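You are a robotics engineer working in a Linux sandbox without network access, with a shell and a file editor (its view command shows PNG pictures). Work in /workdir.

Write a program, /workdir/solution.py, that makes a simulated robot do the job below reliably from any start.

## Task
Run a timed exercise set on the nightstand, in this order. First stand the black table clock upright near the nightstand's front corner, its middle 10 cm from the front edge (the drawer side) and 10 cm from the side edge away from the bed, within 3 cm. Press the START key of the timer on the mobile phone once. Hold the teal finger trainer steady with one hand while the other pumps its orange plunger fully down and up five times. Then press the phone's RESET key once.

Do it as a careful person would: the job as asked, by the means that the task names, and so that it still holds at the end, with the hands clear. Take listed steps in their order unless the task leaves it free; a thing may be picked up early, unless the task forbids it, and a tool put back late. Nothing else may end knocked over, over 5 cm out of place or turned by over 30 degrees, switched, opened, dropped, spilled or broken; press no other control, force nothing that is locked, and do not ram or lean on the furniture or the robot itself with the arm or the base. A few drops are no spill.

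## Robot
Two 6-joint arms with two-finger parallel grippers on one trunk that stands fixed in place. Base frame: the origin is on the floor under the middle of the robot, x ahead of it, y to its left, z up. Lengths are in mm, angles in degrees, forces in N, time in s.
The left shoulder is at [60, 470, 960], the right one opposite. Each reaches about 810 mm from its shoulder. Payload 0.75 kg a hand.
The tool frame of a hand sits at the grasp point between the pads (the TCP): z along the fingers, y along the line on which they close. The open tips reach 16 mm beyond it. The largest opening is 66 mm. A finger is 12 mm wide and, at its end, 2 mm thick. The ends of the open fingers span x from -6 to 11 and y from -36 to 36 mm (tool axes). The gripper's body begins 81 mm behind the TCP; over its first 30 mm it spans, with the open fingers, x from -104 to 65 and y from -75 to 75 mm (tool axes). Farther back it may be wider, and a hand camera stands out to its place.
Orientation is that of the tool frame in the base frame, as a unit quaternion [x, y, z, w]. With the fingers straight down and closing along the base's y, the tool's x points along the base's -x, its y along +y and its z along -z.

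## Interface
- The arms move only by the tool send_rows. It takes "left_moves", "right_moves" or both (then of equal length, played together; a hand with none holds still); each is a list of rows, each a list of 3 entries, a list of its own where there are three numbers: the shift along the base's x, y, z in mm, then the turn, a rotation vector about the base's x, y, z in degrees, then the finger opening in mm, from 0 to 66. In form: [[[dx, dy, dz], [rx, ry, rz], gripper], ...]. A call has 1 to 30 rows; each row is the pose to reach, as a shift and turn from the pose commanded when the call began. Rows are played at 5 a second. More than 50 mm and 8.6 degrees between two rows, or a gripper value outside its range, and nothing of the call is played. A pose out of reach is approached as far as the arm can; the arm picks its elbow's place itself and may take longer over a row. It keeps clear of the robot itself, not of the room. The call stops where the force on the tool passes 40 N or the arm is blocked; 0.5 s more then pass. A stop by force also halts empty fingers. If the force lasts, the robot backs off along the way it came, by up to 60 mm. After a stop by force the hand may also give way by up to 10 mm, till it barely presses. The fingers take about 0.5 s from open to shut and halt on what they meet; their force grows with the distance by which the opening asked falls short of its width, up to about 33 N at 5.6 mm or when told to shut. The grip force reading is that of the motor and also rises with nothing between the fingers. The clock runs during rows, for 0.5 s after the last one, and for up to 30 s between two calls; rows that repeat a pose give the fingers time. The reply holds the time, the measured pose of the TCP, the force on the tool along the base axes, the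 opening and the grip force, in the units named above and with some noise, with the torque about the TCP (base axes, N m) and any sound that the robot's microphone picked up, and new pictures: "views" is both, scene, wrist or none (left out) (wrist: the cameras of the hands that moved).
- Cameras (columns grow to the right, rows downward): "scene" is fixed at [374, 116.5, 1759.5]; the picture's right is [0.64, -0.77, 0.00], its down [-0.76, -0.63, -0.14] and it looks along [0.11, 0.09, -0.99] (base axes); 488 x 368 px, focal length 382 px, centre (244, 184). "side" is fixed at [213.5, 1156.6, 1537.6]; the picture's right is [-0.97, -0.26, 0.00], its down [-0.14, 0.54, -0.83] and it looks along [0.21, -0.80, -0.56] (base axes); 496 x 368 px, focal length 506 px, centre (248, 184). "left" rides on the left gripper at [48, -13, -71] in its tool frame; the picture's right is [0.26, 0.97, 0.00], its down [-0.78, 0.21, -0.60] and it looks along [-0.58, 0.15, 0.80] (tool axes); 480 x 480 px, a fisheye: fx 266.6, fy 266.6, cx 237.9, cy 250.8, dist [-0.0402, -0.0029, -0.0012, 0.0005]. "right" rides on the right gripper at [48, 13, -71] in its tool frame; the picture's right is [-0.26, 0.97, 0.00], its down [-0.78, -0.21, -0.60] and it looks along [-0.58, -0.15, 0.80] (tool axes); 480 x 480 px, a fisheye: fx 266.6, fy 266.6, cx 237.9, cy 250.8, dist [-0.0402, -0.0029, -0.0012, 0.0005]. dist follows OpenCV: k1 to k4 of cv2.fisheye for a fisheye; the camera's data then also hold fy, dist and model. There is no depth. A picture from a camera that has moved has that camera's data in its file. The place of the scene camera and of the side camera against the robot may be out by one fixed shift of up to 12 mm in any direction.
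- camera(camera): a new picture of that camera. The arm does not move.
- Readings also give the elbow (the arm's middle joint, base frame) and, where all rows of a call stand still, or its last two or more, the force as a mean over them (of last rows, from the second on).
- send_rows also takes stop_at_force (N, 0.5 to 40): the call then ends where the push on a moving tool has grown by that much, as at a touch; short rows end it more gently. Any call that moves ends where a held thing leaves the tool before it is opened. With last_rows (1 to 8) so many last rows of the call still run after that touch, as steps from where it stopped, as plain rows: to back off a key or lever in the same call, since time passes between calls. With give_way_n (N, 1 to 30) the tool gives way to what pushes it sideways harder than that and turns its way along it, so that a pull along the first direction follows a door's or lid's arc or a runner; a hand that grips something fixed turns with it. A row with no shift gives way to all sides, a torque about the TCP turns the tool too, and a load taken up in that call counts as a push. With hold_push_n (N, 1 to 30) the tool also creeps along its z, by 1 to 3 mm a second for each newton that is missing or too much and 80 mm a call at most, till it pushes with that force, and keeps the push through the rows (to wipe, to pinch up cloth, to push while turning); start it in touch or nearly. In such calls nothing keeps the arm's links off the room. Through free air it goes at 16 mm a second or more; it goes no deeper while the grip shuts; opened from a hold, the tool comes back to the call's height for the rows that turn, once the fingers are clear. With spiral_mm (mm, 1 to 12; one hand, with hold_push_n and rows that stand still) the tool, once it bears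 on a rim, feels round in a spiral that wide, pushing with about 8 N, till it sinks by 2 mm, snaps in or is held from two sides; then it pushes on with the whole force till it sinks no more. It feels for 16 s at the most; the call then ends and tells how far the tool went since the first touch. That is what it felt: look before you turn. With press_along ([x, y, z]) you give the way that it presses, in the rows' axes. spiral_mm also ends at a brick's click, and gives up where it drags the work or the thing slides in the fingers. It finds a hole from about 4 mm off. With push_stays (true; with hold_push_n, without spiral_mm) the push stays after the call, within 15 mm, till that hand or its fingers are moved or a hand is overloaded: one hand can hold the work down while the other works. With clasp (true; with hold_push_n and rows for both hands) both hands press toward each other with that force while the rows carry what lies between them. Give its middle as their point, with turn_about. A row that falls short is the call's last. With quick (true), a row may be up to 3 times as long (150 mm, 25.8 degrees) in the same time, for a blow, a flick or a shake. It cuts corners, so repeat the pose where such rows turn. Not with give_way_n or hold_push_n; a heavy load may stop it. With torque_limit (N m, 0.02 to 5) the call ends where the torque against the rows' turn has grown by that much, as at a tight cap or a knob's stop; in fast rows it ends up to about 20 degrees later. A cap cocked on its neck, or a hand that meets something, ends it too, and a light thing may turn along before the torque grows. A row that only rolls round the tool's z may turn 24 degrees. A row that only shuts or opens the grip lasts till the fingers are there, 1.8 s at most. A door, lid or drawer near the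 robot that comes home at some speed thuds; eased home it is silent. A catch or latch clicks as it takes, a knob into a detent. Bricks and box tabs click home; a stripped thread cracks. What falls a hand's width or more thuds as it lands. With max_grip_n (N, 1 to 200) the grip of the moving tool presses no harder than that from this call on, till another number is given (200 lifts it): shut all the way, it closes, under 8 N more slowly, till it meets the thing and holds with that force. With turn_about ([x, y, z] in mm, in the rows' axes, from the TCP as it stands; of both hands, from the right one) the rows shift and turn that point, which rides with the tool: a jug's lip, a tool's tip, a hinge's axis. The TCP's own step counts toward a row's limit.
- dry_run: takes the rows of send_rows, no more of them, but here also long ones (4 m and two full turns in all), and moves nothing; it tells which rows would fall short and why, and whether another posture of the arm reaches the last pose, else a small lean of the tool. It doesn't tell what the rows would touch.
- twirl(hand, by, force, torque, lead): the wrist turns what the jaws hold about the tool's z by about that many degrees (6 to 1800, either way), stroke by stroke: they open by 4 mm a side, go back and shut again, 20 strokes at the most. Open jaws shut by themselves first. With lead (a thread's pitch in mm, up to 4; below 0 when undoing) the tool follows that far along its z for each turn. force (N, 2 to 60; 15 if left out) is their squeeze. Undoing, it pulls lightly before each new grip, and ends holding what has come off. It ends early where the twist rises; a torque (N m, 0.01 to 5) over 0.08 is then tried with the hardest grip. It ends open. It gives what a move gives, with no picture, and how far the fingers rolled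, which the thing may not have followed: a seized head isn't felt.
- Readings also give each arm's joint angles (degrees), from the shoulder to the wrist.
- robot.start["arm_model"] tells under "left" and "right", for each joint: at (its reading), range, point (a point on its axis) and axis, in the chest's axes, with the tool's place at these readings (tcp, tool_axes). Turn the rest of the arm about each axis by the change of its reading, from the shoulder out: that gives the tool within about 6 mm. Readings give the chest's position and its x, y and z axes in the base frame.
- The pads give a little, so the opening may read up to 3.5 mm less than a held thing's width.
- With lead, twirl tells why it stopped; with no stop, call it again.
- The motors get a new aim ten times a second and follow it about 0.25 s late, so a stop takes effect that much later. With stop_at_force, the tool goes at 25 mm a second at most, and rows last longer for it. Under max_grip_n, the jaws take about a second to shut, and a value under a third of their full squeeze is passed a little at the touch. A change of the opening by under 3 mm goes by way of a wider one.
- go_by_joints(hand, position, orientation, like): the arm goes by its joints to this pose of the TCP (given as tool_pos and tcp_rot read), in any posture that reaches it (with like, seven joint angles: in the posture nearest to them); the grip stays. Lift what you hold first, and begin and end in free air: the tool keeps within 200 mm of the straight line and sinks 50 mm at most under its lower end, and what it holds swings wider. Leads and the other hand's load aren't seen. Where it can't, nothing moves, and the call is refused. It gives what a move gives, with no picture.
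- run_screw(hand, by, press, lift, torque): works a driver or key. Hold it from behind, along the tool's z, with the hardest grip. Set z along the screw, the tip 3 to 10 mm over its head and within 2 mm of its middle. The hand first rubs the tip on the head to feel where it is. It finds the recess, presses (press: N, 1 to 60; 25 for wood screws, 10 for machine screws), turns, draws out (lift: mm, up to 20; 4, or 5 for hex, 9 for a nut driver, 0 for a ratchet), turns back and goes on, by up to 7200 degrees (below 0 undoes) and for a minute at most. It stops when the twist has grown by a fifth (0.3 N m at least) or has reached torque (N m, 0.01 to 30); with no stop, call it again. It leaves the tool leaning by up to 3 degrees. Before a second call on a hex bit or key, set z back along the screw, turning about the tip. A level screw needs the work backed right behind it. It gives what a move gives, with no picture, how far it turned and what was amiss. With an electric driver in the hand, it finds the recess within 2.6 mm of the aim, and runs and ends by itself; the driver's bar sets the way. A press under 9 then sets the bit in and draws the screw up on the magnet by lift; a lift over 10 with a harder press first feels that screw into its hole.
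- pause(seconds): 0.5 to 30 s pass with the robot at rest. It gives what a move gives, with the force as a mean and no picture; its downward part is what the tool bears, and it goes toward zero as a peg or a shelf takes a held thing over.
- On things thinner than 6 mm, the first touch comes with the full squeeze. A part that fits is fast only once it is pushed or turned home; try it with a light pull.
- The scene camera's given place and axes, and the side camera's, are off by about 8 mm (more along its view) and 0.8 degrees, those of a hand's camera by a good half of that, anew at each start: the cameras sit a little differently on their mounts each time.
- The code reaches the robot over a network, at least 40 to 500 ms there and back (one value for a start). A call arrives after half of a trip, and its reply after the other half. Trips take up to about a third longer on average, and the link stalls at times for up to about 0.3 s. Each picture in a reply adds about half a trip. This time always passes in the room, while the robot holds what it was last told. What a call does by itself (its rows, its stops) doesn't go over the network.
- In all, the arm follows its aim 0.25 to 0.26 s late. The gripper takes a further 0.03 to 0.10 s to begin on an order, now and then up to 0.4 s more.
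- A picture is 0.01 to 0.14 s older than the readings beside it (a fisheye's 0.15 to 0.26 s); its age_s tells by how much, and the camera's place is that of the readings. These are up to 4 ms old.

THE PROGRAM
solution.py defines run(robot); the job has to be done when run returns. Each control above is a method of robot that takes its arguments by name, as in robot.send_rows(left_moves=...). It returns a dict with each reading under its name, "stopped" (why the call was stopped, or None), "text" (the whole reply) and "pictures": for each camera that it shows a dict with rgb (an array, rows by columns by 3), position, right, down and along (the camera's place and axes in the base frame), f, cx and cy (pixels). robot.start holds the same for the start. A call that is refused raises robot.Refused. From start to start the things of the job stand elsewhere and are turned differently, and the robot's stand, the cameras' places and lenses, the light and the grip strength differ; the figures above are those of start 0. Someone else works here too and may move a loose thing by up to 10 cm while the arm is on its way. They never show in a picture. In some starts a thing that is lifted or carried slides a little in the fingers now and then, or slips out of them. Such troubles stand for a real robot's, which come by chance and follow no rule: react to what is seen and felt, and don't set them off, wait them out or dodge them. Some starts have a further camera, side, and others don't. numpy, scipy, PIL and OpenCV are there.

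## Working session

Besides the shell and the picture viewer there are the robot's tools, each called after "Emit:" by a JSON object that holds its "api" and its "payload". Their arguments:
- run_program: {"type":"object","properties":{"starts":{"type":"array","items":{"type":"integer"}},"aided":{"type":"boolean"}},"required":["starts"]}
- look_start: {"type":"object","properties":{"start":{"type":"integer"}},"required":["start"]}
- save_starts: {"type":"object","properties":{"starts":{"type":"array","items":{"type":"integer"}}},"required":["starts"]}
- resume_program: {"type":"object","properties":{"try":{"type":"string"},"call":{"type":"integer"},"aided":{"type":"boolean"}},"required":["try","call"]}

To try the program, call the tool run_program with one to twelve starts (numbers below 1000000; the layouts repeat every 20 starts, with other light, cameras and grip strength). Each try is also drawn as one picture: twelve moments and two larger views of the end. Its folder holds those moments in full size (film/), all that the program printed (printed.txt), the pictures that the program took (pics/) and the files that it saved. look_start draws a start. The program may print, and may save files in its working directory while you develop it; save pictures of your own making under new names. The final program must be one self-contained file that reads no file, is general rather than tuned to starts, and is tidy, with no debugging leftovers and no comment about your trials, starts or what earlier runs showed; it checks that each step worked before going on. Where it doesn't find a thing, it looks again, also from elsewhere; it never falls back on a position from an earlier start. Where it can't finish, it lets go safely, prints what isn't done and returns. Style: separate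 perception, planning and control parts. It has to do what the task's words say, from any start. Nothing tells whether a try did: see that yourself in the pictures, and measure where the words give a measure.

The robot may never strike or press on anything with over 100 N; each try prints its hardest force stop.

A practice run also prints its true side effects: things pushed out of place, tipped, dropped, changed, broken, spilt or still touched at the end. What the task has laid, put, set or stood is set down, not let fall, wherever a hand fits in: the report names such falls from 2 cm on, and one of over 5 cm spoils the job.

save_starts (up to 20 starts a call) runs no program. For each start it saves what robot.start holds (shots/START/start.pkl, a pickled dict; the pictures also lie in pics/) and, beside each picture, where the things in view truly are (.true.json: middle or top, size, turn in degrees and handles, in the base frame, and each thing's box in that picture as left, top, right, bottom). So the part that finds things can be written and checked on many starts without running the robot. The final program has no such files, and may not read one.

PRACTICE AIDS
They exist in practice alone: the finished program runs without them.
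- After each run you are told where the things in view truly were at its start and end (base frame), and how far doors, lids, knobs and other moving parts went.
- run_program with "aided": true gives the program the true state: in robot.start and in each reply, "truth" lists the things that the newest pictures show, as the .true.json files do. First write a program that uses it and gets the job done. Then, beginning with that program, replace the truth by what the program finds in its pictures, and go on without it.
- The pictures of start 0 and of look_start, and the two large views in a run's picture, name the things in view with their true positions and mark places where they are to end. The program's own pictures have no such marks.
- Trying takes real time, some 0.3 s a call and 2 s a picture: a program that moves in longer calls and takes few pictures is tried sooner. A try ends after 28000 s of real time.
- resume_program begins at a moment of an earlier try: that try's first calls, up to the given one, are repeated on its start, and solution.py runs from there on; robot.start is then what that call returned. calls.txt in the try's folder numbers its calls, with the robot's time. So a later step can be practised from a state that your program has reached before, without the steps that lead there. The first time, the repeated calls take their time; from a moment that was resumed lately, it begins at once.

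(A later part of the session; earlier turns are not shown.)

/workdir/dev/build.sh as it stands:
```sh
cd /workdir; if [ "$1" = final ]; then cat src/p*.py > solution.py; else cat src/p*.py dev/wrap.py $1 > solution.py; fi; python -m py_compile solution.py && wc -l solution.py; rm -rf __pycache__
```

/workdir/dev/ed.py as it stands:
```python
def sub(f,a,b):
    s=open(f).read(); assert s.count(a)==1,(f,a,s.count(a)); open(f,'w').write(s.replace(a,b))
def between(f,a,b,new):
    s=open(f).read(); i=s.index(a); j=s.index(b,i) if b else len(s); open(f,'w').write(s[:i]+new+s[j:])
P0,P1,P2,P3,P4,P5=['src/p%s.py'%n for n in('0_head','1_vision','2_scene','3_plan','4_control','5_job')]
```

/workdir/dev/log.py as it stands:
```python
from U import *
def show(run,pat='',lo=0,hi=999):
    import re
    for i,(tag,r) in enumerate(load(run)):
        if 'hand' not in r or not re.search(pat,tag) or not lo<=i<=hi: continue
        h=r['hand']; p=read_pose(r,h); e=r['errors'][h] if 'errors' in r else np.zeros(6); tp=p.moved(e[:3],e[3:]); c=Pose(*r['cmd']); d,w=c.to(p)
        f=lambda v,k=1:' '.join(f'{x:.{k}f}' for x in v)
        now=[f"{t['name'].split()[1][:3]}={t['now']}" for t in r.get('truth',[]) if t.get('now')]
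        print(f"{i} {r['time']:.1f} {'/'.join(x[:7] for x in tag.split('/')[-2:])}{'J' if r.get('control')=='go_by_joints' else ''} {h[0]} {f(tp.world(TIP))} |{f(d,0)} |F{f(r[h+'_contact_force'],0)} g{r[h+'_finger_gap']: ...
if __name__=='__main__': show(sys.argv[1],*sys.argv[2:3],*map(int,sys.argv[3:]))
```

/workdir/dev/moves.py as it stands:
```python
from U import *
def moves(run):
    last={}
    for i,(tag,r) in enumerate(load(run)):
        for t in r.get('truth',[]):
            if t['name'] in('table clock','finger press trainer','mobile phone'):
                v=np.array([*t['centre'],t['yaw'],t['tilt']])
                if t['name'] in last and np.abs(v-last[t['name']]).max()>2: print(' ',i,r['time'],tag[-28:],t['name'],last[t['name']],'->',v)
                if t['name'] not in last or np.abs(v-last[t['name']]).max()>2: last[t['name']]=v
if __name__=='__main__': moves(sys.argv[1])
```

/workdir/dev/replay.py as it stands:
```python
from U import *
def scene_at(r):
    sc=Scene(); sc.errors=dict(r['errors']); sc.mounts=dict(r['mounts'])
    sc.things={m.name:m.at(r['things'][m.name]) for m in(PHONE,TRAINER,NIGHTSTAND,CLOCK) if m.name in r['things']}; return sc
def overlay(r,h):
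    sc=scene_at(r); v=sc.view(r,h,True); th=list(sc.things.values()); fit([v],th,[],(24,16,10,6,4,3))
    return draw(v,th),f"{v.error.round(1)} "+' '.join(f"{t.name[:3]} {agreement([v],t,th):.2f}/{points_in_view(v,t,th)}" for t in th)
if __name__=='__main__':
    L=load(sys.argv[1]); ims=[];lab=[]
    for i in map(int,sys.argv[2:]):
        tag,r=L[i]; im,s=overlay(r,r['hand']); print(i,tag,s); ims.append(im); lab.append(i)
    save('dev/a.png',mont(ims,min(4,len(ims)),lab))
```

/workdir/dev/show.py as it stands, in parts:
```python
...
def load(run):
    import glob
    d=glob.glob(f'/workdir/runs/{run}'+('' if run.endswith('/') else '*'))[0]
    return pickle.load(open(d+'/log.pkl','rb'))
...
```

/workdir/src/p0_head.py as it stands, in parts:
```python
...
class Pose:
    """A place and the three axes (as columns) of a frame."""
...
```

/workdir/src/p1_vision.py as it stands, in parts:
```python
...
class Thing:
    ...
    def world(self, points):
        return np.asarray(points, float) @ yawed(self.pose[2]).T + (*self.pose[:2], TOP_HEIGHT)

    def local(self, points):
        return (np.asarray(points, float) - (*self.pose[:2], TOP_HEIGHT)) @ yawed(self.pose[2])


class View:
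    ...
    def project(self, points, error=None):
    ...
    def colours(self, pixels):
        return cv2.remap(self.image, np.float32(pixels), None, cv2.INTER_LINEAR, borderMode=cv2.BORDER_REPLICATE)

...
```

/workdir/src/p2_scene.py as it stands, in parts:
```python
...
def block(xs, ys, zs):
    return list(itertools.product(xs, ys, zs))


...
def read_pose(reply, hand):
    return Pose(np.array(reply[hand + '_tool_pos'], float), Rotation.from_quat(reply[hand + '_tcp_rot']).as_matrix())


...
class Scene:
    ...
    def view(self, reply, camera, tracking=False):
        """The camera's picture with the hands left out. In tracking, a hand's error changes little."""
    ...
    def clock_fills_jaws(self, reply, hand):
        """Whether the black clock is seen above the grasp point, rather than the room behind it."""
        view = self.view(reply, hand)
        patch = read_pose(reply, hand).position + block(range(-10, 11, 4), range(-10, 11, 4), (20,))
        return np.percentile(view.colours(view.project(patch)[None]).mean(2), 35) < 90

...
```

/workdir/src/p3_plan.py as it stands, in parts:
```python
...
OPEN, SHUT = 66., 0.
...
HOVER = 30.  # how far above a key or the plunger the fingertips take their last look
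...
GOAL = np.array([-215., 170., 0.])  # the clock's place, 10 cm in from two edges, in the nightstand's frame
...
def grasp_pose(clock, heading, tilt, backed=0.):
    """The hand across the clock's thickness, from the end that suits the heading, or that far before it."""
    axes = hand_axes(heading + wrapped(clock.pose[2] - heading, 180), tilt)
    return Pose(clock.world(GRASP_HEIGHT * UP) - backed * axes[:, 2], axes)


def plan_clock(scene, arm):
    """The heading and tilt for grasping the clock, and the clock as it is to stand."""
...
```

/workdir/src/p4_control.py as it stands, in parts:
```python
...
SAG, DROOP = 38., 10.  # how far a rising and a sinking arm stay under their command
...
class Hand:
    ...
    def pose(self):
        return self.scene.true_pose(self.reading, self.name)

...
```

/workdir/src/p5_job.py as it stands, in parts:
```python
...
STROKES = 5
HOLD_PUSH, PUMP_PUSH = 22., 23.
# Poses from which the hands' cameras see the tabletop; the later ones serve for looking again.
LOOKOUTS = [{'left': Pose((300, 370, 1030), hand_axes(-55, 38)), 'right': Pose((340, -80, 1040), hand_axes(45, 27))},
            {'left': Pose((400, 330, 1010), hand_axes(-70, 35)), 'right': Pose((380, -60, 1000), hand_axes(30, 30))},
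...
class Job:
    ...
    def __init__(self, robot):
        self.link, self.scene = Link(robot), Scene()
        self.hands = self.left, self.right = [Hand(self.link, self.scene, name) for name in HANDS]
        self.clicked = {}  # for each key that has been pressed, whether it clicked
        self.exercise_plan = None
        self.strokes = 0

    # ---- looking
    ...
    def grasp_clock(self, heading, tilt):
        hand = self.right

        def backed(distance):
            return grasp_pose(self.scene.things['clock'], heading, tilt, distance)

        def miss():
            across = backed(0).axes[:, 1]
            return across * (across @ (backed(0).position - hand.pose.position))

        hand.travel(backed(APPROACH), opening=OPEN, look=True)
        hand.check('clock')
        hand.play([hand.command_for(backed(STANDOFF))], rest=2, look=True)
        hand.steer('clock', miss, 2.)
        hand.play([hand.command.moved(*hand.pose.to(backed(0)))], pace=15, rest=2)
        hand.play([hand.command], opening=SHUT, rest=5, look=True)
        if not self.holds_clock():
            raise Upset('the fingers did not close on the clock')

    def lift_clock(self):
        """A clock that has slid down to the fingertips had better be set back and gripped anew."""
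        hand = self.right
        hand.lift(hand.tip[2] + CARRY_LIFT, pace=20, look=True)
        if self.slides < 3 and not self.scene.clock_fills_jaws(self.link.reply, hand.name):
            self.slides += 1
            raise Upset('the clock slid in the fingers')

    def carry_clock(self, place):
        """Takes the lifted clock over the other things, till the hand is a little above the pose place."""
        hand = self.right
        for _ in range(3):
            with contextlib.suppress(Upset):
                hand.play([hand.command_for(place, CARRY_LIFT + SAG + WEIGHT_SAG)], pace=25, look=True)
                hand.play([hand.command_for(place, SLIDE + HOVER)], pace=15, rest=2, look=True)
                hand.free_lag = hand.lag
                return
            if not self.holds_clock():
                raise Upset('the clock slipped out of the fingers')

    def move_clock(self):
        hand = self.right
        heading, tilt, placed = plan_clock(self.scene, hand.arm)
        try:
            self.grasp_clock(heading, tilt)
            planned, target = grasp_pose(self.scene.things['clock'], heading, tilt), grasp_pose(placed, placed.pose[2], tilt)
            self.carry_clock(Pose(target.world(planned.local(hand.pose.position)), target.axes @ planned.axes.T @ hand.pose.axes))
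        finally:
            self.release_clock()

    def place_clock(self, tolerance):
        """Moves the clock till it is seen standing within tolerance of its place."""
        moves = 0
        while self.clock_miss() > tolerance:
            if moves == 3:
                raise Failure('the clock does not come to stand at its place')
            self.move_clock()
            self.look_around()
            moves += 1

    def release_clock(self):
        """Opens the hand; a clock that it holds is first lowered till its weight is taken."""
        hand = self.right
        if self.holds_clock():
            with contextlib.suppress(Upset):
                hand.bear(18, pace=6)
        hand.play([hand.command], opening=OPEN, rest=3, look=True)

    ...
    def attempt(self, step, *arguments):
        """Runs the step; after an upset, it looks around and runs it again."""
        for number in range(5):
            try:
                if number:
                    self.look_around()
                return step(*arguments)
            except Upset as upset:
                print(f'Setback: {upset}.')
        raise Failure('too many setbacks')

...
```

```bash
cd /workdir && python - <<'E'
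import sys; sys.path.insert(0,'dev')
from ed import *
sub(P5,"CARRY_LIFT + SAG + WEIGHT_SAG)], pace=25, look=True)","CARRY_LIFT + LOADED_SAG)], pace=25)")
sub(P5,"SLIDE + HOVER)], pace=15, rest=2, look=True)","SLIDE + HOVER)], pace=15, rest=2)")
sub(P5,"HOLD_PUSH, PUMP_PUSH = 22., 23.\n","HOLD_PUSH, PUMP_PUSH = 22., 23.\nLOADED_SAG = SAG + 12  # with the clock in the hand\n")
sub(P5,"opening=SHUT, rest=5, look=True)","opening=SHUT, rest=5)")
sub(P5,"opening=OPEN, rest=3, look=True)","opening=OPEN, rest=3)")
sub(P5,"        self.strokes = 0\n","        self.slides = self.strokes = 0\n")
between(P5,"    def move_clock(self):","    def place_clock(",'''    def move_clock(self):
        hand = self.right
        heading, tilt, placed = plan_clock(self.scene, hand.arm)
        try:
            self.grasp_clock(heading, tilt)
            taken, planned = hand.pose, grasp_pose(self.scene.things['clock'], heading, tilt)
            target = grasp_pose(placed, placed.pose[2], tilt)
            self.lift_clock()
            self.carry_clock(Pose(target.world(planned.local(taken.position)), target.axes @ planned.axes.T @ taken.axes))
        finally:
            self.release_clock()

''')
sub(P5,"for number in range(5):","for number in range(8):")
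E
sh dev/build.sh; cat > dev/tslide3.py <<'E'
from rep import *
for a in sys.argv[1:]:
  for d in [x[:-8] for x in sorted(glob.glob(f'runs/{a}*/log.pkl'))]:
    run=d[5:]+'/'; L=load(run); out=[]
    for i,(t,r) in enumerate(L):
        if 'clock' in t and 'lift' in t and not r['stopped']:
            sc=scene_at(r); view = sc.view(r,'right')
            patch = read_pose(r,'right').position + block(range(-10, 11, 4), range(-10, 11, 4), (20,))
            out.append('%.0f'%np.percentile(view.colours(view.project(patch)[None]).mean(2), 35)+'-+'[int(sc.clock_fills_jaws(r,'right'))])
    print(run[:-1],*out,end=' | ')
E
python dev/tslide3.py 026 027 028 029 030
```

```text
1276 solution.py
026_start1 15+ 15+ | 026_start19 16+ 13+ | 026_start2 10+ | 026_start3 24+ 19+ | 026_start5 22+ 18+ | 026_start6 | 027_start10 13+ 13+ | 027_start11 12+ 12+ | 027_start13 9+ 11+ | 027_start14 13+ | 027_start4 10+ 9+ | 027_start6 9+ 12+ | 027_start7 13+ 14+ | 027_start8 16+ 15+ | 027_start9 19+ 17+ | 028_start12 15+ 13+ | 028_start15 17+ 19+ | 028_start21 14+ 14+ | 028_start22 10+ 10+ | 028_start23 19+ 22+ | 028_start24 13+ 13+ | 028_start25 18+ 18+ | 028_start26 14+ 13+ | 028_start27 15+ 13+ | 028_start28 16+ 11+ | 029_start29 9+ 6+ | 029_start30 16+ 15+ | 029_start31 12+ 11+ | 029_start32 17+ 13+ | 029_start33 126- 140- | 029_start34 11+ | 029_start35 16+ 15+ | 029_start36 11+ | 029_start37 13+ 13+ | 029_start38 22+ 22+ | 029_start40 19+ | 029_start43 20+ 20+ | 030_start15 15+ 14+ | 030_start24 178- 202- | 030_start33 5+ 6+ | 030_start39 14+ 14+ | 030_start41 11+ 10+ | 030_start42 155- 199- | 030_start44 10+ 9+ | 030_start45 14+ 14+ | 030_start46 11+ | 030_start47 13+ 10+ | 
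```

```bash
cd /workdir && sed -i 's/mean(2), 35) < 90/mean(2), 35) < 65/' src/p2_scene.py && sh dev/build.sh
```

```text
1276 solution.py
```

Emit:
{"api": "run_program", "payload": {"starts": [45,42,24,48,49,50,51,52,53,54,55,56], "aided": true}}

```text
start 45: the program ran to its end; ended at 172 s after 102 calls; force stops 0; side effects: none; picture: runs/031_start45/film.png
truly, at the start (base frame, mm): table clock middle [605.0, -39.0, 802.0], turned -149.0 degrees; nightstand top top [594.0, 297.0, 735.0], turned -135.0 degrees; phone start key middle [635.0, 137.0, 745.0], slid to -0.0 (shut 0.0, open 1.0); finger press trainer middle [499.0, 42.0, 752.0], turned -27.0 degrees; trainer plunger middle [499.0, 42.0, 788.0], slid to -0.0 (shut 0.0, open 15.0); phone reset key middle [655.0, 157.0, 745.0], slid to -0.0 (shut 0.0, open 1.0); mobile phone middle [608.0, 184.0, 740.0], turned -45.0 degrees; bedside lamp switch middle [744.0, 232.0, 782.0], slid to -0.0 (shut 0.0, open 4.0)
truly, at the end (base frame, mm): table clock middle [437.0, 169.0, 802.0], turned -130.0 degrees; nightstand top top [594.0, 297.0, 735.0], turned -135.0 degrees; phone start key middle [635.0, 137.0, 745.0], slid to -0.0 (shut 0.0, open 1.0); finger press trainer middle [499.0, 42.0, 752.0], turned -27.0 degrees; trainer plunger middle [499.0, 42.0, 788.0], slid to -0.0 (shut 0.0, open 15.0); phone reset key middle [655.0, 156.0, 745.0], slid to -0.0 (shut 0.0, open 1.0)
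truly, parts that move: phone start key slides from 0 (shut) to 1 (open) mm: -0 at the start, -0 to 1 on the way, -0 at the end; trainer plunger slides from 0 (shut) to 15 (open) mm: -0 at the start, -0 to 15 on the way, -0 at the end; phone reset key slides from 0 (shut) to 1 (open) mm: -0 at the start, -0 to 1 on the way, -0 at the end; bedside lamp switch slides from 0 (shut) to 4 (open) mm: -0 at the start, -0 to -0 on the way, -0 at the end; top nightstand drawer slides from 0 (shut) to 330 (open) mm: 0 at the start, 0 to 0 on the way, 0 at the end

start 42: the program ran to its end; ended at 202 s after 111 calls; force stops 0; side effects: none; picture: runs/031_start42/film.png
truly, at the start (base frame, mm): table clock middle [525.0, -50.0, 802.0], turned -149.0 degrees; nightstand top top [523.0, 297.0, 735.0], turned -135.0 degrees; phone start key middle [565.0, 137.0, 745.0], slid to -0.0 (shut 0.0, open 1.0); finger press trainer middle [444.0, 65.0, 752.0], turned 127.0 degrees; trainer plunger middle [444.0, 65.0, 788.0], slid to -0.0 (shut 0.0, open 15.0); phone reset key middle [584.0, 157.0, 745.0], slid to -0.0 (shut 0.0, open 1.0); mobile phone middle [537.0, 184.0, 740.0], turned -45.0 degrees; bedside lamp switch middle [673.0, 232.0, 782.0], slid to -0.0 (shut 0.0, open 4.0); bedside lamp middle [764.0, 212.0, 1132.0], turned -135.0 degrees; top nightstand drawer middle [586.0, 253.0, 600.0], slid to 0.0 (shut 0.0, open 330.0)
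truly, at the end (base frame, mm): table clock middle [366.0, 165.0, 802.0], turned -136.0 degrees; nightstand top top [523.0, 297.0, 735.0], turned -135.0 degrees; phone start key middle [565.0, 137.0, 745.0], slid to -0.0 (shut 0.0, open 1.0); finger press trainer middle [444.0, 65.0, 752.0], turned 127.0 degrees; trainer plunger middle [444.0, 65.0, 788.0], slid to -0.0 (shut 0.0, open 15.0); phone reset key middle [585.0, 157.0, 745.0], slid to -0.0 (shut 0.0, open 1.0)
truly, parts that move: phone start key slides from 0 (shut) to 1 (open) mm: -0 at the start, -0 to 1 on the way, -0 at the end; trainer plunger slides from 0 (shut) to 15 (open) mm: -0 at the start, -0 to 15 on the way, -0 at the end; phone reset key slides from 0 (shut) to 1 (open) mm: -0 at the start, -0 to 1 on the way, -0 at the end; bedside lamp switch slides from 0 (shut) to 4 (open) mm: -0 at the start, -0 to -0 on the way, -0 at the end; top nightstand drawer slides from 0 (shut) to 330 (open) mm: 0 at the start, 0 to 0 on the way, 0 at the end

start 24: the program ran to its end; ended at 175 s after 102 calls; force stops 0; side effects: clock tipped; clock was dropped, not set down; table clock was let fall 9 cm into its place; picture: runs/031_start24/film.png
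truly, at the start (base frame, mm): table clock middle [521.0, -42.0, 802.0], turned -149.0 degrees; nightstand top top [523.0, 297.0, 735.0], turned -135.0 degrees; phone start key middle [565.0, 137.0, 745.0], slid to -0.0 (shut 0.0, open 1.0); finger press trainer middle [452.0, 47.0, 752.0], turned 119.0 degrees; trainer plunger middle [452.0, 47.0, 788.0], slid to -0.0 (shut 0.0, open 15.0); phone reset key middle [584.0, 157.0, 745.0], slid to -0.0 (shut 0.0, open 1.0); mobile phone middle [537.0, 184.0, 740.0], turned -45.0 degrees; bedside lamp switch middle [673.0, 232.0, 782.0], slid to -0.0 (shut 0.0, open 4.0); bedside lamp middle [764.0, 212.0, 1132.0], turned -135.0 degrees
truly, at the end (base frame, mm): table clock middle [605.0, -116.0, 762.0], turned -125.0 degrees; nightstand top top [523.0, 297.0, 735.0], turned -135.0 degrees; phone start key middle [565.0, 137.0, 745.0], slid to -0.0 (shut 0.0, open 1.0); finger press trainer middle [452.0, 47.0, 752.0], turned 119.0 degrees; trainer plunger middle [452.0, 47.0, 788.0], slid to -0.0 (shut 0.0, open 15.0); phone reset key middle [584.0, 157.0, 745.0], slid to -0.0 (shut 0.0, open 1.0)
truly, parts that move: phone start key slides from 0 (shut) to 1 (open) mm: -0 at the start, -0 to -0 on the way, -0 at the end; trainer plunger slides from 0 (shut) to 15 (open) mm: -0 at the start, -0 to -0 on the way, -0 at the end; phone reset key slides from 0 (shut) to 1 (open) mm: -0 at the start, -0 to -0 on the way, -0 at the end; bedside lamp switch slides from 0 (shut) to 4 (open) mm: -0 at the start, -0 to -0 on the way, -0 at the end; top nightstand drawer slides from 0 (shut) to 330 (open) mm: 0 at the start, 0 to 0 on the way, 0 at the end
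Setback: the right hand fell short (stopped in row 9 (right hand): the held thing left the tool; the commanded pose is now the measured one).
Setback: the clock or a thing beside it is not where it was.
Setback: the clock or a thing beside it is not where it was.
Setback: the clock or a thing beside it is not where it was.
Setback: the clock or a thing beside it is not where it was.
Setback: the clock or a thing beside it is not where it was.
Setback: the clock or a thing beside it is not where it was.
Setback: the clock or a thing beside it is not where it was.
Stopped: too many setbacks. Not done: stand the clock at its place; get ready to hold the trainer; press START; pump the trainer; press RESET; check that the clock still stands at its place. Strokes made: 0 of 5.

start 48: the program ran to its end; ended at 228 s after 113 calls; force stops 0; side effects: none; picture: runs/031_start48/film.png
truly, at the start (base frame, mm): table clock middle [537.0, -34.0, 802.0], turned -149.0 degrees; nightstand top top [523.0, 297.0, 735.0], turned -135.0 degrees; phone start key middle [565.0, 137.0, 745.0], slid to -0.0 (shut 0.0, open 1.0); finger press trainer middle [460.0, 62.0, 752.0], turned -75.0 degrees; trainer plunger middle [460.0, 62.0, 788.0], slid to -0.0 (shut 0.0, open 15.0); phone reset key middle [584.0, 157.0, 745.0], slid to -0.0 (shut 0.0, open 1.0); mobile phone middle [537.0, 184.0, 740.0], turned -45.0 degrees; bedside lamp switch middle [673.0, 232.0, 782.0], slid to -0.0 (shut 0.0, open 4.0); bedside lamp middle [764.0, 212.0, 1132.0], turned -135.0 degrees
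truly, at the end (base frame, mm): table clock middle [366.0, 165.0, 802.0], turned -136.0 degrees; nightstand top top [523.0, 297.0, 735.0], turned -135.0 degrees; phone start key middle [564.0, 137.0, 745.0], slid to -0.0 (shut 0.0, open 1.0); finger press trainer middle [460.0, 62.0, 752.0], turned -76.0 degrees; trainer plunger middle [460.0, 62.0, 788.0], slid to -0.0 (shut 0.0, open 15.0); phone reset key middle [584.0, 157.0, 745.0], slid to -0.0 (shut 0.0, open 1.0); mobile phone middle [537.0, 184.0, 740.0], turned -45.0 degrees
truly, parts that move: phone start key slides from 0 (shut) to 1 (open) mm: -0 at the start, -0 to 1 on the way, -0 at the end; trainer plunger slides from 0 (shut) to 15 (open) mm: -0 at the start, -0 to 15 on the way, -0 at the end; phone reset key slides from 0 (shut) to 1 (open) mm: -0 at the start, -0 to 1 on the way, -0 at the end; bedside lamp switch slides from 0 (shut) to 4 (open) mm: -0 at the start, -0 to -0 on the way, -0 at the end; top nightstand drawer slides from 0 (shut) to 330 (open) mm: 0 at the start, 0 to 0 on the way, 0 at the end

start 49: the program ran to its end; ended at 186 s after 107 calls; force stops 0; side effects: none; picture: runs/031_start49/film.png
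truly, at the start (base frame, mm): table clock middle [543.0, -61.0, 802.0], turned -149.0 degrees; nightstand top top [559.0, 262.0, 735.0], turned -135.0 degrees; phone start key middle [600.0, 101.0, 745.0], slid to -0.0 (shut 0.0, open 1.0); finger press trainer middle [473.0, 15.0, 752.0], turned 152.0 degrees; trainer plunger middle [473.0, 15.0, 788.0], slid to -0.0 (shut 0.0, open 15.0); phone reset key middle [620.0, 121.0, 745.0], slid to -0.0 (shut 0.0, open 1.0); mobile phone middle [573.0, 148.0, 740.0], turned -45.0 degrees
truly, at the end (base frame, mm): table clock middle [400.0, 135.0, 802.0], turned -139.0 degrees; nightstand top top [559.0, 262.0, 735.0], turned -135.0 degrees; phone start key middle [600.0, 102.0, 745.0], slid to -0.0 (shut 0.0, open 1.0); finger press trainer middle [473.0, 15.0, 752.0], turned 152.0 degrees; trainer plunger middle [473.0, 15.0, 788.0], slid to -0.0 (shut 0.0, open 15.0); phone reset key middle [620.0, 121.0, 745.0], slid to -0.0 (shut 0.0, open 1.0)
truly, parts that move: phone start key slides from 0 (shut) to 1 (open) mm: -0 at the start, -0 to 1 on the way, -0 at the end; trainer plunger slides from 0 (shut) to 15 (open) mm: -0 at the start, -0 to 15 on the way, -0 at the end; phone reset key slides from 0 (shut) to 1 (open) mm: -0 at the start, -0 to 1 on the way, -0 at the end; bedside lamp switch slides from 0 (shut) to 4 (open) mm: -0 at the start, -0 to -0 on the way, -0 at the end; top nightstand drawer slides from 0 (shut) to 330 (open) mm: 0 at the start, 0 to 0 on the way, 0 at the end

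start 50: the program ran to its end; ended at 181 s after 109 calls; force stops 0; side effects: none; picture: runs/031_start50/film.png
truly, at the start (base frame, mm): table clock middle [556.0, -21.0, 802.0], turned -149.0 degrees; nightstand top top [523.0, 297.0, 735.0], turned -135.0 degrees; phone start key middle [565.0, 137.0, 745.0], slid to -0.0 (shut 0.0, open 1.0); finger press trainer middle [428.0, 62.0, 752.0], turned -42.0 degrees; trainer plunger middle [428.0, 62.0, 788.0], slid to -0.0 (shut 0.0, open 15.0); phone reset key middle [584.0, 157.0, 745.0], slid to -0.0 (shut 0.0, open 1.0); mobile phone middle [537.0, 184.0, 740.0], turned -45.0 degrees; bedside lamp switch middle [673.0, 232.0, 782.0], slid to -0.0 (shut 0.0, open 4.0); bedside lamp middle [764.0, 212.0, 1132.0], turned -135.0 degrees
truly, at the end (base frame, mm): table clock middle [366.0, 169.0, 802.0], turned -135.0 degrees; nightstand top top [523.0, 297.0, 735.0], turned -135.0 degrees; phone start key middle [564.0, 137.0, 745.0], slid to -0.0 (shut 0.0, open 1.0); finger press trainer middle [428.0, 62.0, 752.0], turned -42.0 degrees; trainer plunger middle [428.0, 62.0, 788.0], slid to -0.0 (shut 0.0, open 15.0); phone reset key middle [584.0, 157.0, 745.0], slid to -0.0 (shut 0.0, open 1.0)
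truly, parts that move: phone start key slides from 0 (shut) to 1 (open) mm: -0 at the start, -0 to 1 on the way, -0 at the end; trainer plunger slides from 0 (shut) to 15 (open) mm: -0 at the start, -0 to 15 on the way, -0 at the end; phone reset key slides from 0 (shut) to 1 (open) mm: -0 at the start, -0 to 1 on the way, -0 at the end; bedside lamp switch slides from 0 (shut) to 4 (open) mm: -0 at the start, -0 to -0 on the way, -0 at the end; top nightstand drawer slides from 0 (shut) to 330 (open) mm: 0 at the start, 0 to 0 on the way, 0 at the end

start 51: the program ran to its end; ended at 220 s after 116 calls; force stops 0; side effects: none; picture: runs/031_start51/film.png
truly, at the start (base frame, mm): table clock middle [513.0, 23.0, 802.0], turned -149.0 degrees; nightstand top top [488.0, 332.0, 735.0], turned -135.0 degrees; phone start key middle [529.0, 172.0, 745.0], slid to -0.0 (shut 0.0, open 1.0); finger press trainer middle [409.0, 82.0, 752.0], turned 132.0 degrees; trainer plunger middle [409.0, 82.0, 788.0], slid to -0.0 (shut 0.0, open 15.0); phone reset key middle [549.0, 192.0, 745.0], slid to -0.0 (shut 0.0, open 1.0); mobile phone middle [502.0, 219.0, 740.0], turned -45.0 degrees; bedside lamp switch middle [638.0, 267.0, 782.0], slid to -0.0 (shut 0.0, open 4.0); bedside lamp middle [728.0, 247.0, 1132.0], turned -135.0 degrees; top nightstand drawer middle [551.0, 288.0, 600.0], slid to 0.0 (shut 0.0, open 330.0)
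truly, at the end (base frame, mm): table clock middle [329.0, 202.0, 802.0], turned -131.0 degrees; nightstand top top [488.0, 332.0, 735.0], turned -135.0 degrees; phone start key middle [529.0, 172.0, 745.0], slid to -0.0 (shut 0.0, open 1.0); finger press trainer middle [409.0, 82.0, 752.0], turned 132.0 degrees; trainer plunger middle [409.0, 82.0, 788.0], slid to -0.0 (shut 0.0, open 15.0); phone reset key middle [549.0, 192.0, 745.0], slid to -0.0 (shut 0.0, open 1.0); mobile phone middle [502.0, 219.0, 740.0], turned -45.0 degrees
truly, parts that move: phone start key slides from 0 (shut) to 1 (open) mm: -0 at the start, -0 to 1 on the way, -0 at the end; trainer plunger slides from 0 (shut) to 15 (open) mm: -0 at the start, -0 to 15 on the way, -0 at the end; phone reset key slides from 0 (shut) to 1 (open) mm: -0 at the start, -0 to 1 on the way, -0 at the end; bedside lamp switch slides from 0 (shut) to 4 (open) mm: -0 at the start, -0 to -0 on the way, -0 at the end; top nightstand drawer slides from 0 (shut) to 330 (open) mm: 0 at the start, 0 to 0 on the way, 0 at the end

start 52: the program ran to its end; ended at 190 s after 114 calls; force stops 0; side effects: none; picture: runs/031_start52/film.png
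truly, at the start (base frame, mm): table clock middle [511.0, -18.0, 802.0], turned -149.0 degrees; nightstand top top [523.0, 297.0, 735.0], turned -135.0 degrees; phone start key middle [565.0, 137.0, 745.0], slid to -0.0 (shut 0.0, open 1.0); finger press trainer middle [460.0, 78.0, 752.0], turned -135.0 degrees; trainer plunger middle [460.0, 78.0, 788.0], slid to -0.0 (shut 0.0, open 15.0); phone reset key middle [584.0, 157.0, 745.0], slid to -0.0 (shut 0.0, open 1.0); mobile phone middle [537.0, 184.0, 740.0], turned -45.0 degrees; bedside lamp switch middle [673.0, 232.0, 782.0], slid to -0.0 (shut 0.0, open 4.0); bedside lamp middle [764.0, 212.0, 1132.0], turned -135.0 degrees
truly, at the end (base frame, mm): table clock middle [365.0, 161.0, 802.0], turned -138.0 degrees; nightstand top top [523.0, 297.0, 735.0], turned -135.0 degrees; phone start key middle [564.0, 137.0, 745.0], slid to -0.0 (shut 0.0, open 1.0); finger press trainer middle [460.0, 78.0, 752.0], turned -135.0 degrees; trainer plunger middle [460.0, 78.0, 788.0], slid to -0.0 (shut 0.0, open 15.0); phone reset key middle [584.0, 157.0, 745.0], slid to -0.0 (shut 0.0, open 1.0); mobile phone middle [537.0, 184.0, 740.0], turned -45.0 degrees
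truly, parts that move: phone start key slides from 0 (shut) to 1 (open) mm: -0 at the start, -0 to 1 on the way, -0 at the end; trainer plunger slides from 0 (shut) to 15 (open) mm: -0 at the start, -0 to 15 on the way, -0 at the end; phone reset key slides from 0 (shut) to 1 (open) mm: -0 at the start, -0 to 1 on the way, -0 at the end; bedside lamp switch slides from 0 (shut) to 4 (open) mm: -0 at the start, -0 to -0 on the way, -0 at the end; top nightstand drawer slides from 0 (shut) to 330 (open) mm: 0 at the start, 0 to 0 on the way, 0 at the end

start 53: the program ran to its end; ended at 234 s after 121 calls; force stops 0; side effects: none; picture: runs/031_start53/film.png
truly, at the start (base frame, mm): table clock middle [518.0, 22.0, 802.0], turned -149.0 degrees; nightstand top top [488.0, 332.0, 735.0], turned -135.0 degrees; phone start key middle [529.0, 172.0, 745.0], slid to -0.0 (shut 0.0, open 1.0); finger press trainer middle [450.0, 115.0, 752.0], turned 49.0 degrees; trainer plunger middle [450.0, 115.0, 788.0], slid to -0.0 (shut 0.0, open 15.0); phone reset key middle [549.0, 192.0, 745.0], slid to -0.0 (shut 0.0, open 1.0); bedside lamp middle [728.0, 247.0, 1132.0], turned -135.0 degrees; bedside lamp switch middle [638.0, 267.0, 782.0], slid to -0.0 (shut 0.0, open 4.0); mobile phone middle [502.0, 219.0, 740.0], turned -45.0 degrees
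truly, at the end (base frame, mm): table clock middle [329.0, 193.0, 802.0], turned -122.0 degrees; nightstand top top [488.0, 332.0, 735.0], turned -135.0 degrees; phone start key middle [529.0, 172.0, 745.0], slid to -0.0 (shut 0.0, open 1.0); finger press trainer middle [451.0, 115.0, 752.0], turned 49.0 degrees; trainer plunger middle [451.0, 115.0, 788.0], slid to -0.0 (shut 0.0, open 15.0); phone reset key middle [549.0, 192.0, 745.0], slid to -0.0 (shut 0.0, open 1.0); mobile phone middle [502.0, 219.0, 740.0], turned -45.0 degrees
truly, parts that move: phone start key slides from 0 (shut) to 1 (open) mm: -0 at the start, -0 to 0.8 on the way, -0 at the end; trainer plunger slides from 0 (shut) to 15 (open) mm: -0 at the start, -0 to 15 on the way, -0 at the end; phone reset key slides from 0 (shut) to 1 (open) mm: -0 at the start, -0 to 1 on the way, -0 at the end; bedside lamp switch slides from 0 (shut) to 4 (open) mm: -0 at the start, -0 to -0 on the way, -0 at the end; top nightstand drawer slides from 0 (shut) to 330 (open) mm: 0 at the start, 0 to 0 on the way, 0 at the end

start 54: the program ran to its end; ended at 213 s after 115 calls; force stops 0; side effects: none; picture: runs/031_start54/film.png
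truly, at the start (base frame, mm): table clock middle [515.0, -60.0, 802.0], turned -149.0 degrees; nightstand top top [523.0, 297.0, 735.0], turned -135.0 degrees; phone start key middle [565.0, 137.0, 745.0], slid to -0.0 (shut 0.0, open 1.0); finger press trainer middle [478.0, 85.0, 752.0], turned -92.0 degrees; trainer plunger middle [478.0, 85.0, 788.0], slid to -0.0 (shut 0.0, open 15.0); phone reset key middle [584.0, 157.0, 745.0], slid to -0.0 (shut 0.0, open 1.0); mobile phone middle [537.0, 184.0, 740.0], turned -45.0 degrees; bedside lamp switch middle [673.0, 232.0, 782.0], slid to -0.0 (shut 0.0, open 4.0); bedside lamp middle [764.0, 212.0, 1132.0], turned -135.0 degrees
truly, at the end (base frame, mm): table clock middle [364.0, 175.0, 802.0], turned -134.0 degrees; nightstand top top [523.0, 297.0, 735.0], turned -135.0 degrees; phone start key middle [564.0, 137.0, 745.0], slid to -0.0 (shut 0.0, open 1.0); finger press trainer middle [478.0, 85.0, 752.0], turned -92.0 degrees; trainer plunger middle [478.0, 85.0, 788.0], slid to -0.0 (shut 0.0, open 15.0); phone reset key middle [584.0, 157.0, 745.0], slid to -0.0 (shut 0.0, open 1.0); mobile phone middle [537.0, 184.0, 740.0], turned -45.0 degrees
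truly, parts that move: phone start key slides from 0 (shut) to 1 (open) mm: -0 at the start, -0 to 1 on the way, -0 at the end; trainer plunger slides from 0 (shut) to 15 (open) mm: -0 at the start, -0 to 15 on the way, -0 at the end; phone reset key slides from 0 (shut) to 1 (open) mm: -0 at the start, -0 to 1 on the way, -0 at the end; bedside lamp switch slides from 0 (shut) to 4 (open) mm: -0 at the start, -0 to -0 on the way, -0 at the end; top nightstand drawer slides from 0 (shut) to 330 (open) mm: 0 at the start, 0 to 0 on the way, 0 at the end

start 55: the program ran to its end; ended at 258 s after 138 calls; force stops 1, the hardest at 40 N; side effects: none; picture: runs/031_start55/film.png
truly, at the start (base frame, mm): table clock middle [556.0, 8.0, 802.0], turned -149.0 degrees; nightstand top top [523.0, 297.0, 735.0], turned -135.0 degrees; phone start key middle [565.0, 137.0, 745.0], slid to -0.0 (shut 0.0, open 1.0); finger press trainer middle [460.0, 50.0, 752.0], turned -34.0 degrees; trainer plunger middle [460.0, 50.0, 788.0], slid to -0.0 (shut 0.0, open 15.0); phone reset key middle [584.0, 157.0, 745.0], slid to -0.0 (shut 0.0, open 1.0); mobile phone middle [537.0, 184.0, 740.0], turned -45.0 degrees; bedside lamp switch middle [673.0, 232.0, 782.0], slid to -0.0 (shut 0.0, open 4.0); bedside lamp middle [764.0, 212.0, 1132.0], turned -135.0 degrees; top nightstand drawer middle [586.0, 253.0, 600.0], slid to 0.0 (shut 0.0, open 330.0)
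truly, at the end (base frame, mm): table clock middle [363.0, 167.0, 802.0], turned -137.0 degrees; nightstand top top [523.0, 297.0, 735.0], turned -135.0 degrees; phone start key middle [565.0, 137.0, 745.0], slid to -0.0 (shut 0.0, open 1.0); finger press trainer middle [460.0, 50.0, 752.0], turned -34.0 degrees; trainer plunger middle [460.0, 50.0, 788.0], slid to -0.0 (shut 0.0, open 15.0); phone reset key middle [584.0, 157.0, 745.0], slid to -0.0 (shut 0.0, open 1.0); mobile phone middle [537.0, 184.0, 740.0], turned -45.0 degrees
truly, parts that move: phone start key slides from 0 (shut) to 1 (open) mm: -0 at the start, -0 to 1 on the way, -0 at the end; trainer plunger slides from 0 (shut) to 15 (open) mm: -0 at the start, -0 to 15 on the way, -0 at the end; phone reset key slides from 0 (shut) to 1 (open) mm: -0 at the start, -0 to 1 on the way, -0 at the end; bedside lamp switch slides from 0 (shut) to 4 (open) mm: -0 at the start, -0 to -0 on the way, -0 at the end; top nightstand drawer slides from 0 (shut) to 330 (open) mm: 0 at the start, 0 to 0 on the way, 0 at the end
Setback: the plunger did not go fully down.

start 56: the program ran to its end; ended at 228 s after 106 calls; force stops 0; side effects: none; picture: runs/031_start56/film.png
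truly, at the start (base frame, mm): table clock middle [541.0, -83.0, 802.0], turned -149.0 degrees; nightstand top top [559.0, 262.0, 735.0], turned -135.0 degrees; phone start key middle [600.0, 102.0, 745.0], slid to -0.0 (shut 0.0, open 1.0); finger press trainer middle [475.0, -20.0, 752.0], turned -44.0 degrees; trainer plunger middle [475.0, -20.0, 788.0], slid to -0.0 (shut 0.0, open 15.0); phone reset key middle [620.0, 121.0, 745.0], slid to -0.0 (shut 0.0, open 1.0); mobile phone middle [573.0, 149.0, 740.0], turned -45.0 degrees; bedside lamp switch middle [708.0, 197.0, 782.0], slid to -0.0 (shut 0.0, open 4.0)
truly, at the end (base frame, mm): table clock middle [402.0, 136.0, 802.0], turned -138.0 degrees; nightstand top top [559.0, 262.0, 735.0], turned -135.0 degrees; finger press trainer middle [475.0, -20.0, 752.0], turned -44.0 degrees; trainer plunger middle [475.0, -20.0, 788.0], slid to -0.0 (shut 0.0, open 15.0)
truly, parts that move: phone start key slides from 0 (shut) to 1 (open) mm: -0 at the start, -0 to 1 on the way, -0 at the end; trainer plunger slides from 0 (shut) to 15 (open) mm: -0 at the start, -0 to 15 on the way, -0 at the end; phone reset key slides from 0 (shut) to 1 (open) mm: -0 at the start, -0 to 1 on the way, -0 at the end; bedside lamp switch slides from 0 (shut) to 4 (open) mm: -0 at the start, -0 to -0 on the way, -0 at the end; top nightstand drawer slides from 0 (shut) to 330 (open) mm: 0 at the start, 0 to 0 on the way, 0 at the end
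```

```bash
cd /workdir; python dev/rep.py 031 | cut -c1-220; python dev/log.py 031_start24/ . 14 34 | cut -c1-200; python dev/moves.py 031_start24/
```

```text
031_start24/ maxF 16@move_ 
  ! 20 ve_clock/lift_clock/lift/swing stopped in row 9 (right hand): the held thing left the tool; the commanded pose  None 
031_start42/ maxF 29@exerc 
  START clicks 1+0 park 0.8 at[-3.   0.7 -0.3] 13s nudges 0 sunk 0.4 key 0.6->1.0 bar False 
  RESET clicks 1+0 park 1.1 at[-2.   0.6 -0.1] 13s nudges 0 sunk 0.3 key 0.7->1.0 bar True 
  pump 14.2 15 15 -0 15 -0 15 -0 15 -0 15 -0 bottom 783.8 holdFz 13..15 z 769 done 36s
031_start45/ maxF 31@exerc 
  START clicks 1+0 park 3.0 at[-3.4 -1.3  0.1] 9s nudges 0 sunk 0.7 key 0.6->1.0 bar None 
  RESET clicks 1+0 park 0.7 at[-2.   0.2  0.2] 4s nudges 0 sunk 0.5 key 0.6->1.0 bar True 
  pump 14.6 15 -0 14.8 -0 14.5 15 -0 15 -0 15 -0 bottom 784.6 holdFz 13..15 z 770 done 35s
031_start48/ maxF 29@exerc 
  START clicks 1+0 park 2.5 at[-1.3 -0.2 -0.9] 19s nudges 0 sunk 0.4 key 0.6->1.0 bar False 
  RESET clicks 1+0 park 2.5 at[-2.7  0.4 -0.9] 15s nudges 0 sunk 0.6 key 0.7->1.0 bar True 
  pump 13.7 15 15 -0 15 -0 15 -0 15 -0 15 -0 bottom 782.8 holdFz 12..15 z 769 done 41s
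031_start49/ maxF 30@exerc 
  START clicks 1+0 park 2.3 at[-2.6 -1.7 -0.5] 9s nudges 0 sunk 0.3 key 0.7->1.0 bar False 
  RESET clicks 1+0 park 4.3 at[-3.1 -0.5 -0.1] 18s nudges 0 sunk 0.6 key 0.7->1.0 bar True 
  pump 12.8 15 15 -0 15 -0 15 -0 15 -0 15 -0 bottom 783.6 holdFz 13..16 z 768 done 33s
031_start50/ maxF 39@exerc 
  START clicks 1+0 park 3.2 at[-1.3 -1.  -0.2] 16s nudges 0 sunk 0.4 key 0.7->1.0 bar False 
  RESET clicks 1+0 park 3.0 at[-2.7  0.4  0.2] 10s nudges 0 sunk 0.3 key 0.8->1.0 bar True 
  pump 15 15 15 15 -0 15 -0 15 -0 15 -0 15 -0 bottom 785.5 holdFz 13..15 z 769 done 34s
031_start51/ maxF 27@exerc 
  START clicks 1+0 park 2.9 at[-4.1  0.3 -0.7] 24s nudges 0 sunk 0.4 key 0.6->1.0 bar False 
  RESET clicks 1+0 park 3.5 at[-1.8 -0.6 -0.2] 18s nudges 0 sunk 0.3 key 0.7->1.0 bar True 
  pump 15 15 -0 15 -0 15 -0 15 -0 15 -0 bottom 784.1 holdFz 12..15 z 769 done 36s
031_start52/ maxF 25@exerc 
  START clicks 1+0 park 3.7 at[-2.7 -0.3 -0.3] 18s nudges 0 sunk 0.5 key 0.7->1.0 bar False 
  RESET clicks 1+0 park 3.4 at[-2.3  0.2 -0.2] 20s nudges 0 sunk 0.6 key 0.7->1.0 bar True 
  pump 14.6 15 -0 15 -0 15 -0 15 -0 15 -0 bottom 783.8 holdFz 12..13 z 769 done 32s
031_start53/ maxF 37@sink 
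  START clicks 1+0 park 4.4 at[-1.4  1.1 -0.2] 42s nudges 0 sunk 0.2 key 0.6->0.8 bar False 
  RESET clicks 1+0 park 2.9 at[-1.3 -0.2  0.3] 10s nudges 0 sunk 0.5 key 0.6->1.0 bar True 
  pump 15 15 15 15 -0 15 -0 15 -0 15 -0 15 -0 bottom 786.0 holdFz 10..13 z 769 done 41s
031_start54/ maxF 25@exerc 
  START clicks 1+0 park 3.3 at[-3.1 -1.1 -0.4] 17s nudges 0 sunk 0.4 key 0.6->1.0 bar False 
  RESET clicks 1+0 park 3.4 at[-0.8 -2.6 -0.1] 23s nudges 0 sunk 0.4 key 0.6->1.0 bar True 
  pump 15 15 -0 15 -0 15 -0 15 -0 15 -0 bottom 784.1 holdFz 11..14 z 770 done 35s
031_start55/ maxF 30@sink 
  START clicks 1+0 park 2.2 at[-2.8  2.  -0.5] 19s nudges 0 sunk 0.5 key 0.7->1.0 bar False 
  RESET clicks 1+0 park 2.1 at[-1.8  0.7 -0.4] 14s nudges 0 sunk 0.2 key 0.6->1.0 bar True 
  pump 13.5 15 15 -0 15 -0 10.8 13.3 15 15 -0 15 -0 15 -0 bottom 783.2 holdFz -1..15 z 769 done 82s 
  ! 78 exercise/pump stopped in row 5 (left hand): the force on the tool passed its limit at 40 N (th None 
031_start56/ maxF 32@exerc 
  START clicks 1+0 park 1.0 at[-3.9 -1.9 -0.8] 7s nudges 0 sunk 0.4 key 0.7->1.0 bar False 
  RESET clicks 1+0 park 3.9 at[-3.   0.2 -0.4] 18s nudges 0 sunk 0.5 key 0.6->1.0 bar True 
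  pump 10.7 12.9 15 15 -0 15 -0 15 -0 15 -0 15 -0 bottom 783.4 holdFz 14..17 z 770 done 44s
15 29.9 grasp_c/travelJ r 417.4 -102.2 912.7 |-1 1 -2 |F2 2 8 g66    
16 31.0 grasp_c/travel r 417.3 -102.6 912.1 |-1 1 -3 |F1 2 6 g66    P
17 32.8 move_cl/grasp_c r 469.8 -72.3 853.0 |-3 -3 -7 |F-9 -10 5 g66    P
18 35.2 move_cl/grasp_c r 533.3 -32.9 818.4 |-4 -3 -8 |F-10 -10 6 g66    
19 37.2 move_cl/grasp_c r 534.1 -33.1 818.7 |-3 -3 -8 |F-8 -6 7 g48    
20 40.5 lift/swing r 544.7 -22.1 935.9 |-2 -2 -36 |F1 0 -0 g0  stopped in row 9 (right hand): the held thing left the tool; the commanded pose is now the  P
21 42.4 move_cl/release r 544.7 -22.0 935.8 |0 0 -0 |F1 -0 0 g66    
22 43.3 look_ar/travelJ l 289.2 368.7 1042.9 |1 0 -7 |F6 -2 -2 g65    
23 44.5 look_ar/travel l 289.2 368.8 1043.2 |1 1 -6 |F6 -3 -2 g65    
24 47.1 look_ar/travelJ r 337.3 -86.2 1036.0 |2 1 -23 |F2 2 -8 g66    
25 48.4 look_ar/travel r 336.5 -86.3 1037.2 |1 1 -22 |F2 2 -8 g66    
30 57.8 grasp_c/travelJ r 349.1 -10.3 913.0 |1 -0 -2 |F2 1 6 g66    
31 58.9 grasp_c/travel r 349.1 -10.6 912.6 |1 -1 -2 |F1 0 5 g66    P
32 60.8 move_cl/release r 348.7 -10.7 911.7 |0 -1 -3 |F2 0 5 g66    
33 61.6 look_ar/travelJ l 288.6 369.5 1044.3 |-0 1 -5 |F4 -0 -1 g65    
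34 62.9 look_ar/travel l 288.6 369.4 1044.3 |-0 1 -5 |F4 -1 0 g65    
  20 40.5 _clock/lift_clock/lift/swing table clock [ 521.  -42.  802. -149.    0.] -> [ 605. -116.  762. -125.   92.]
```

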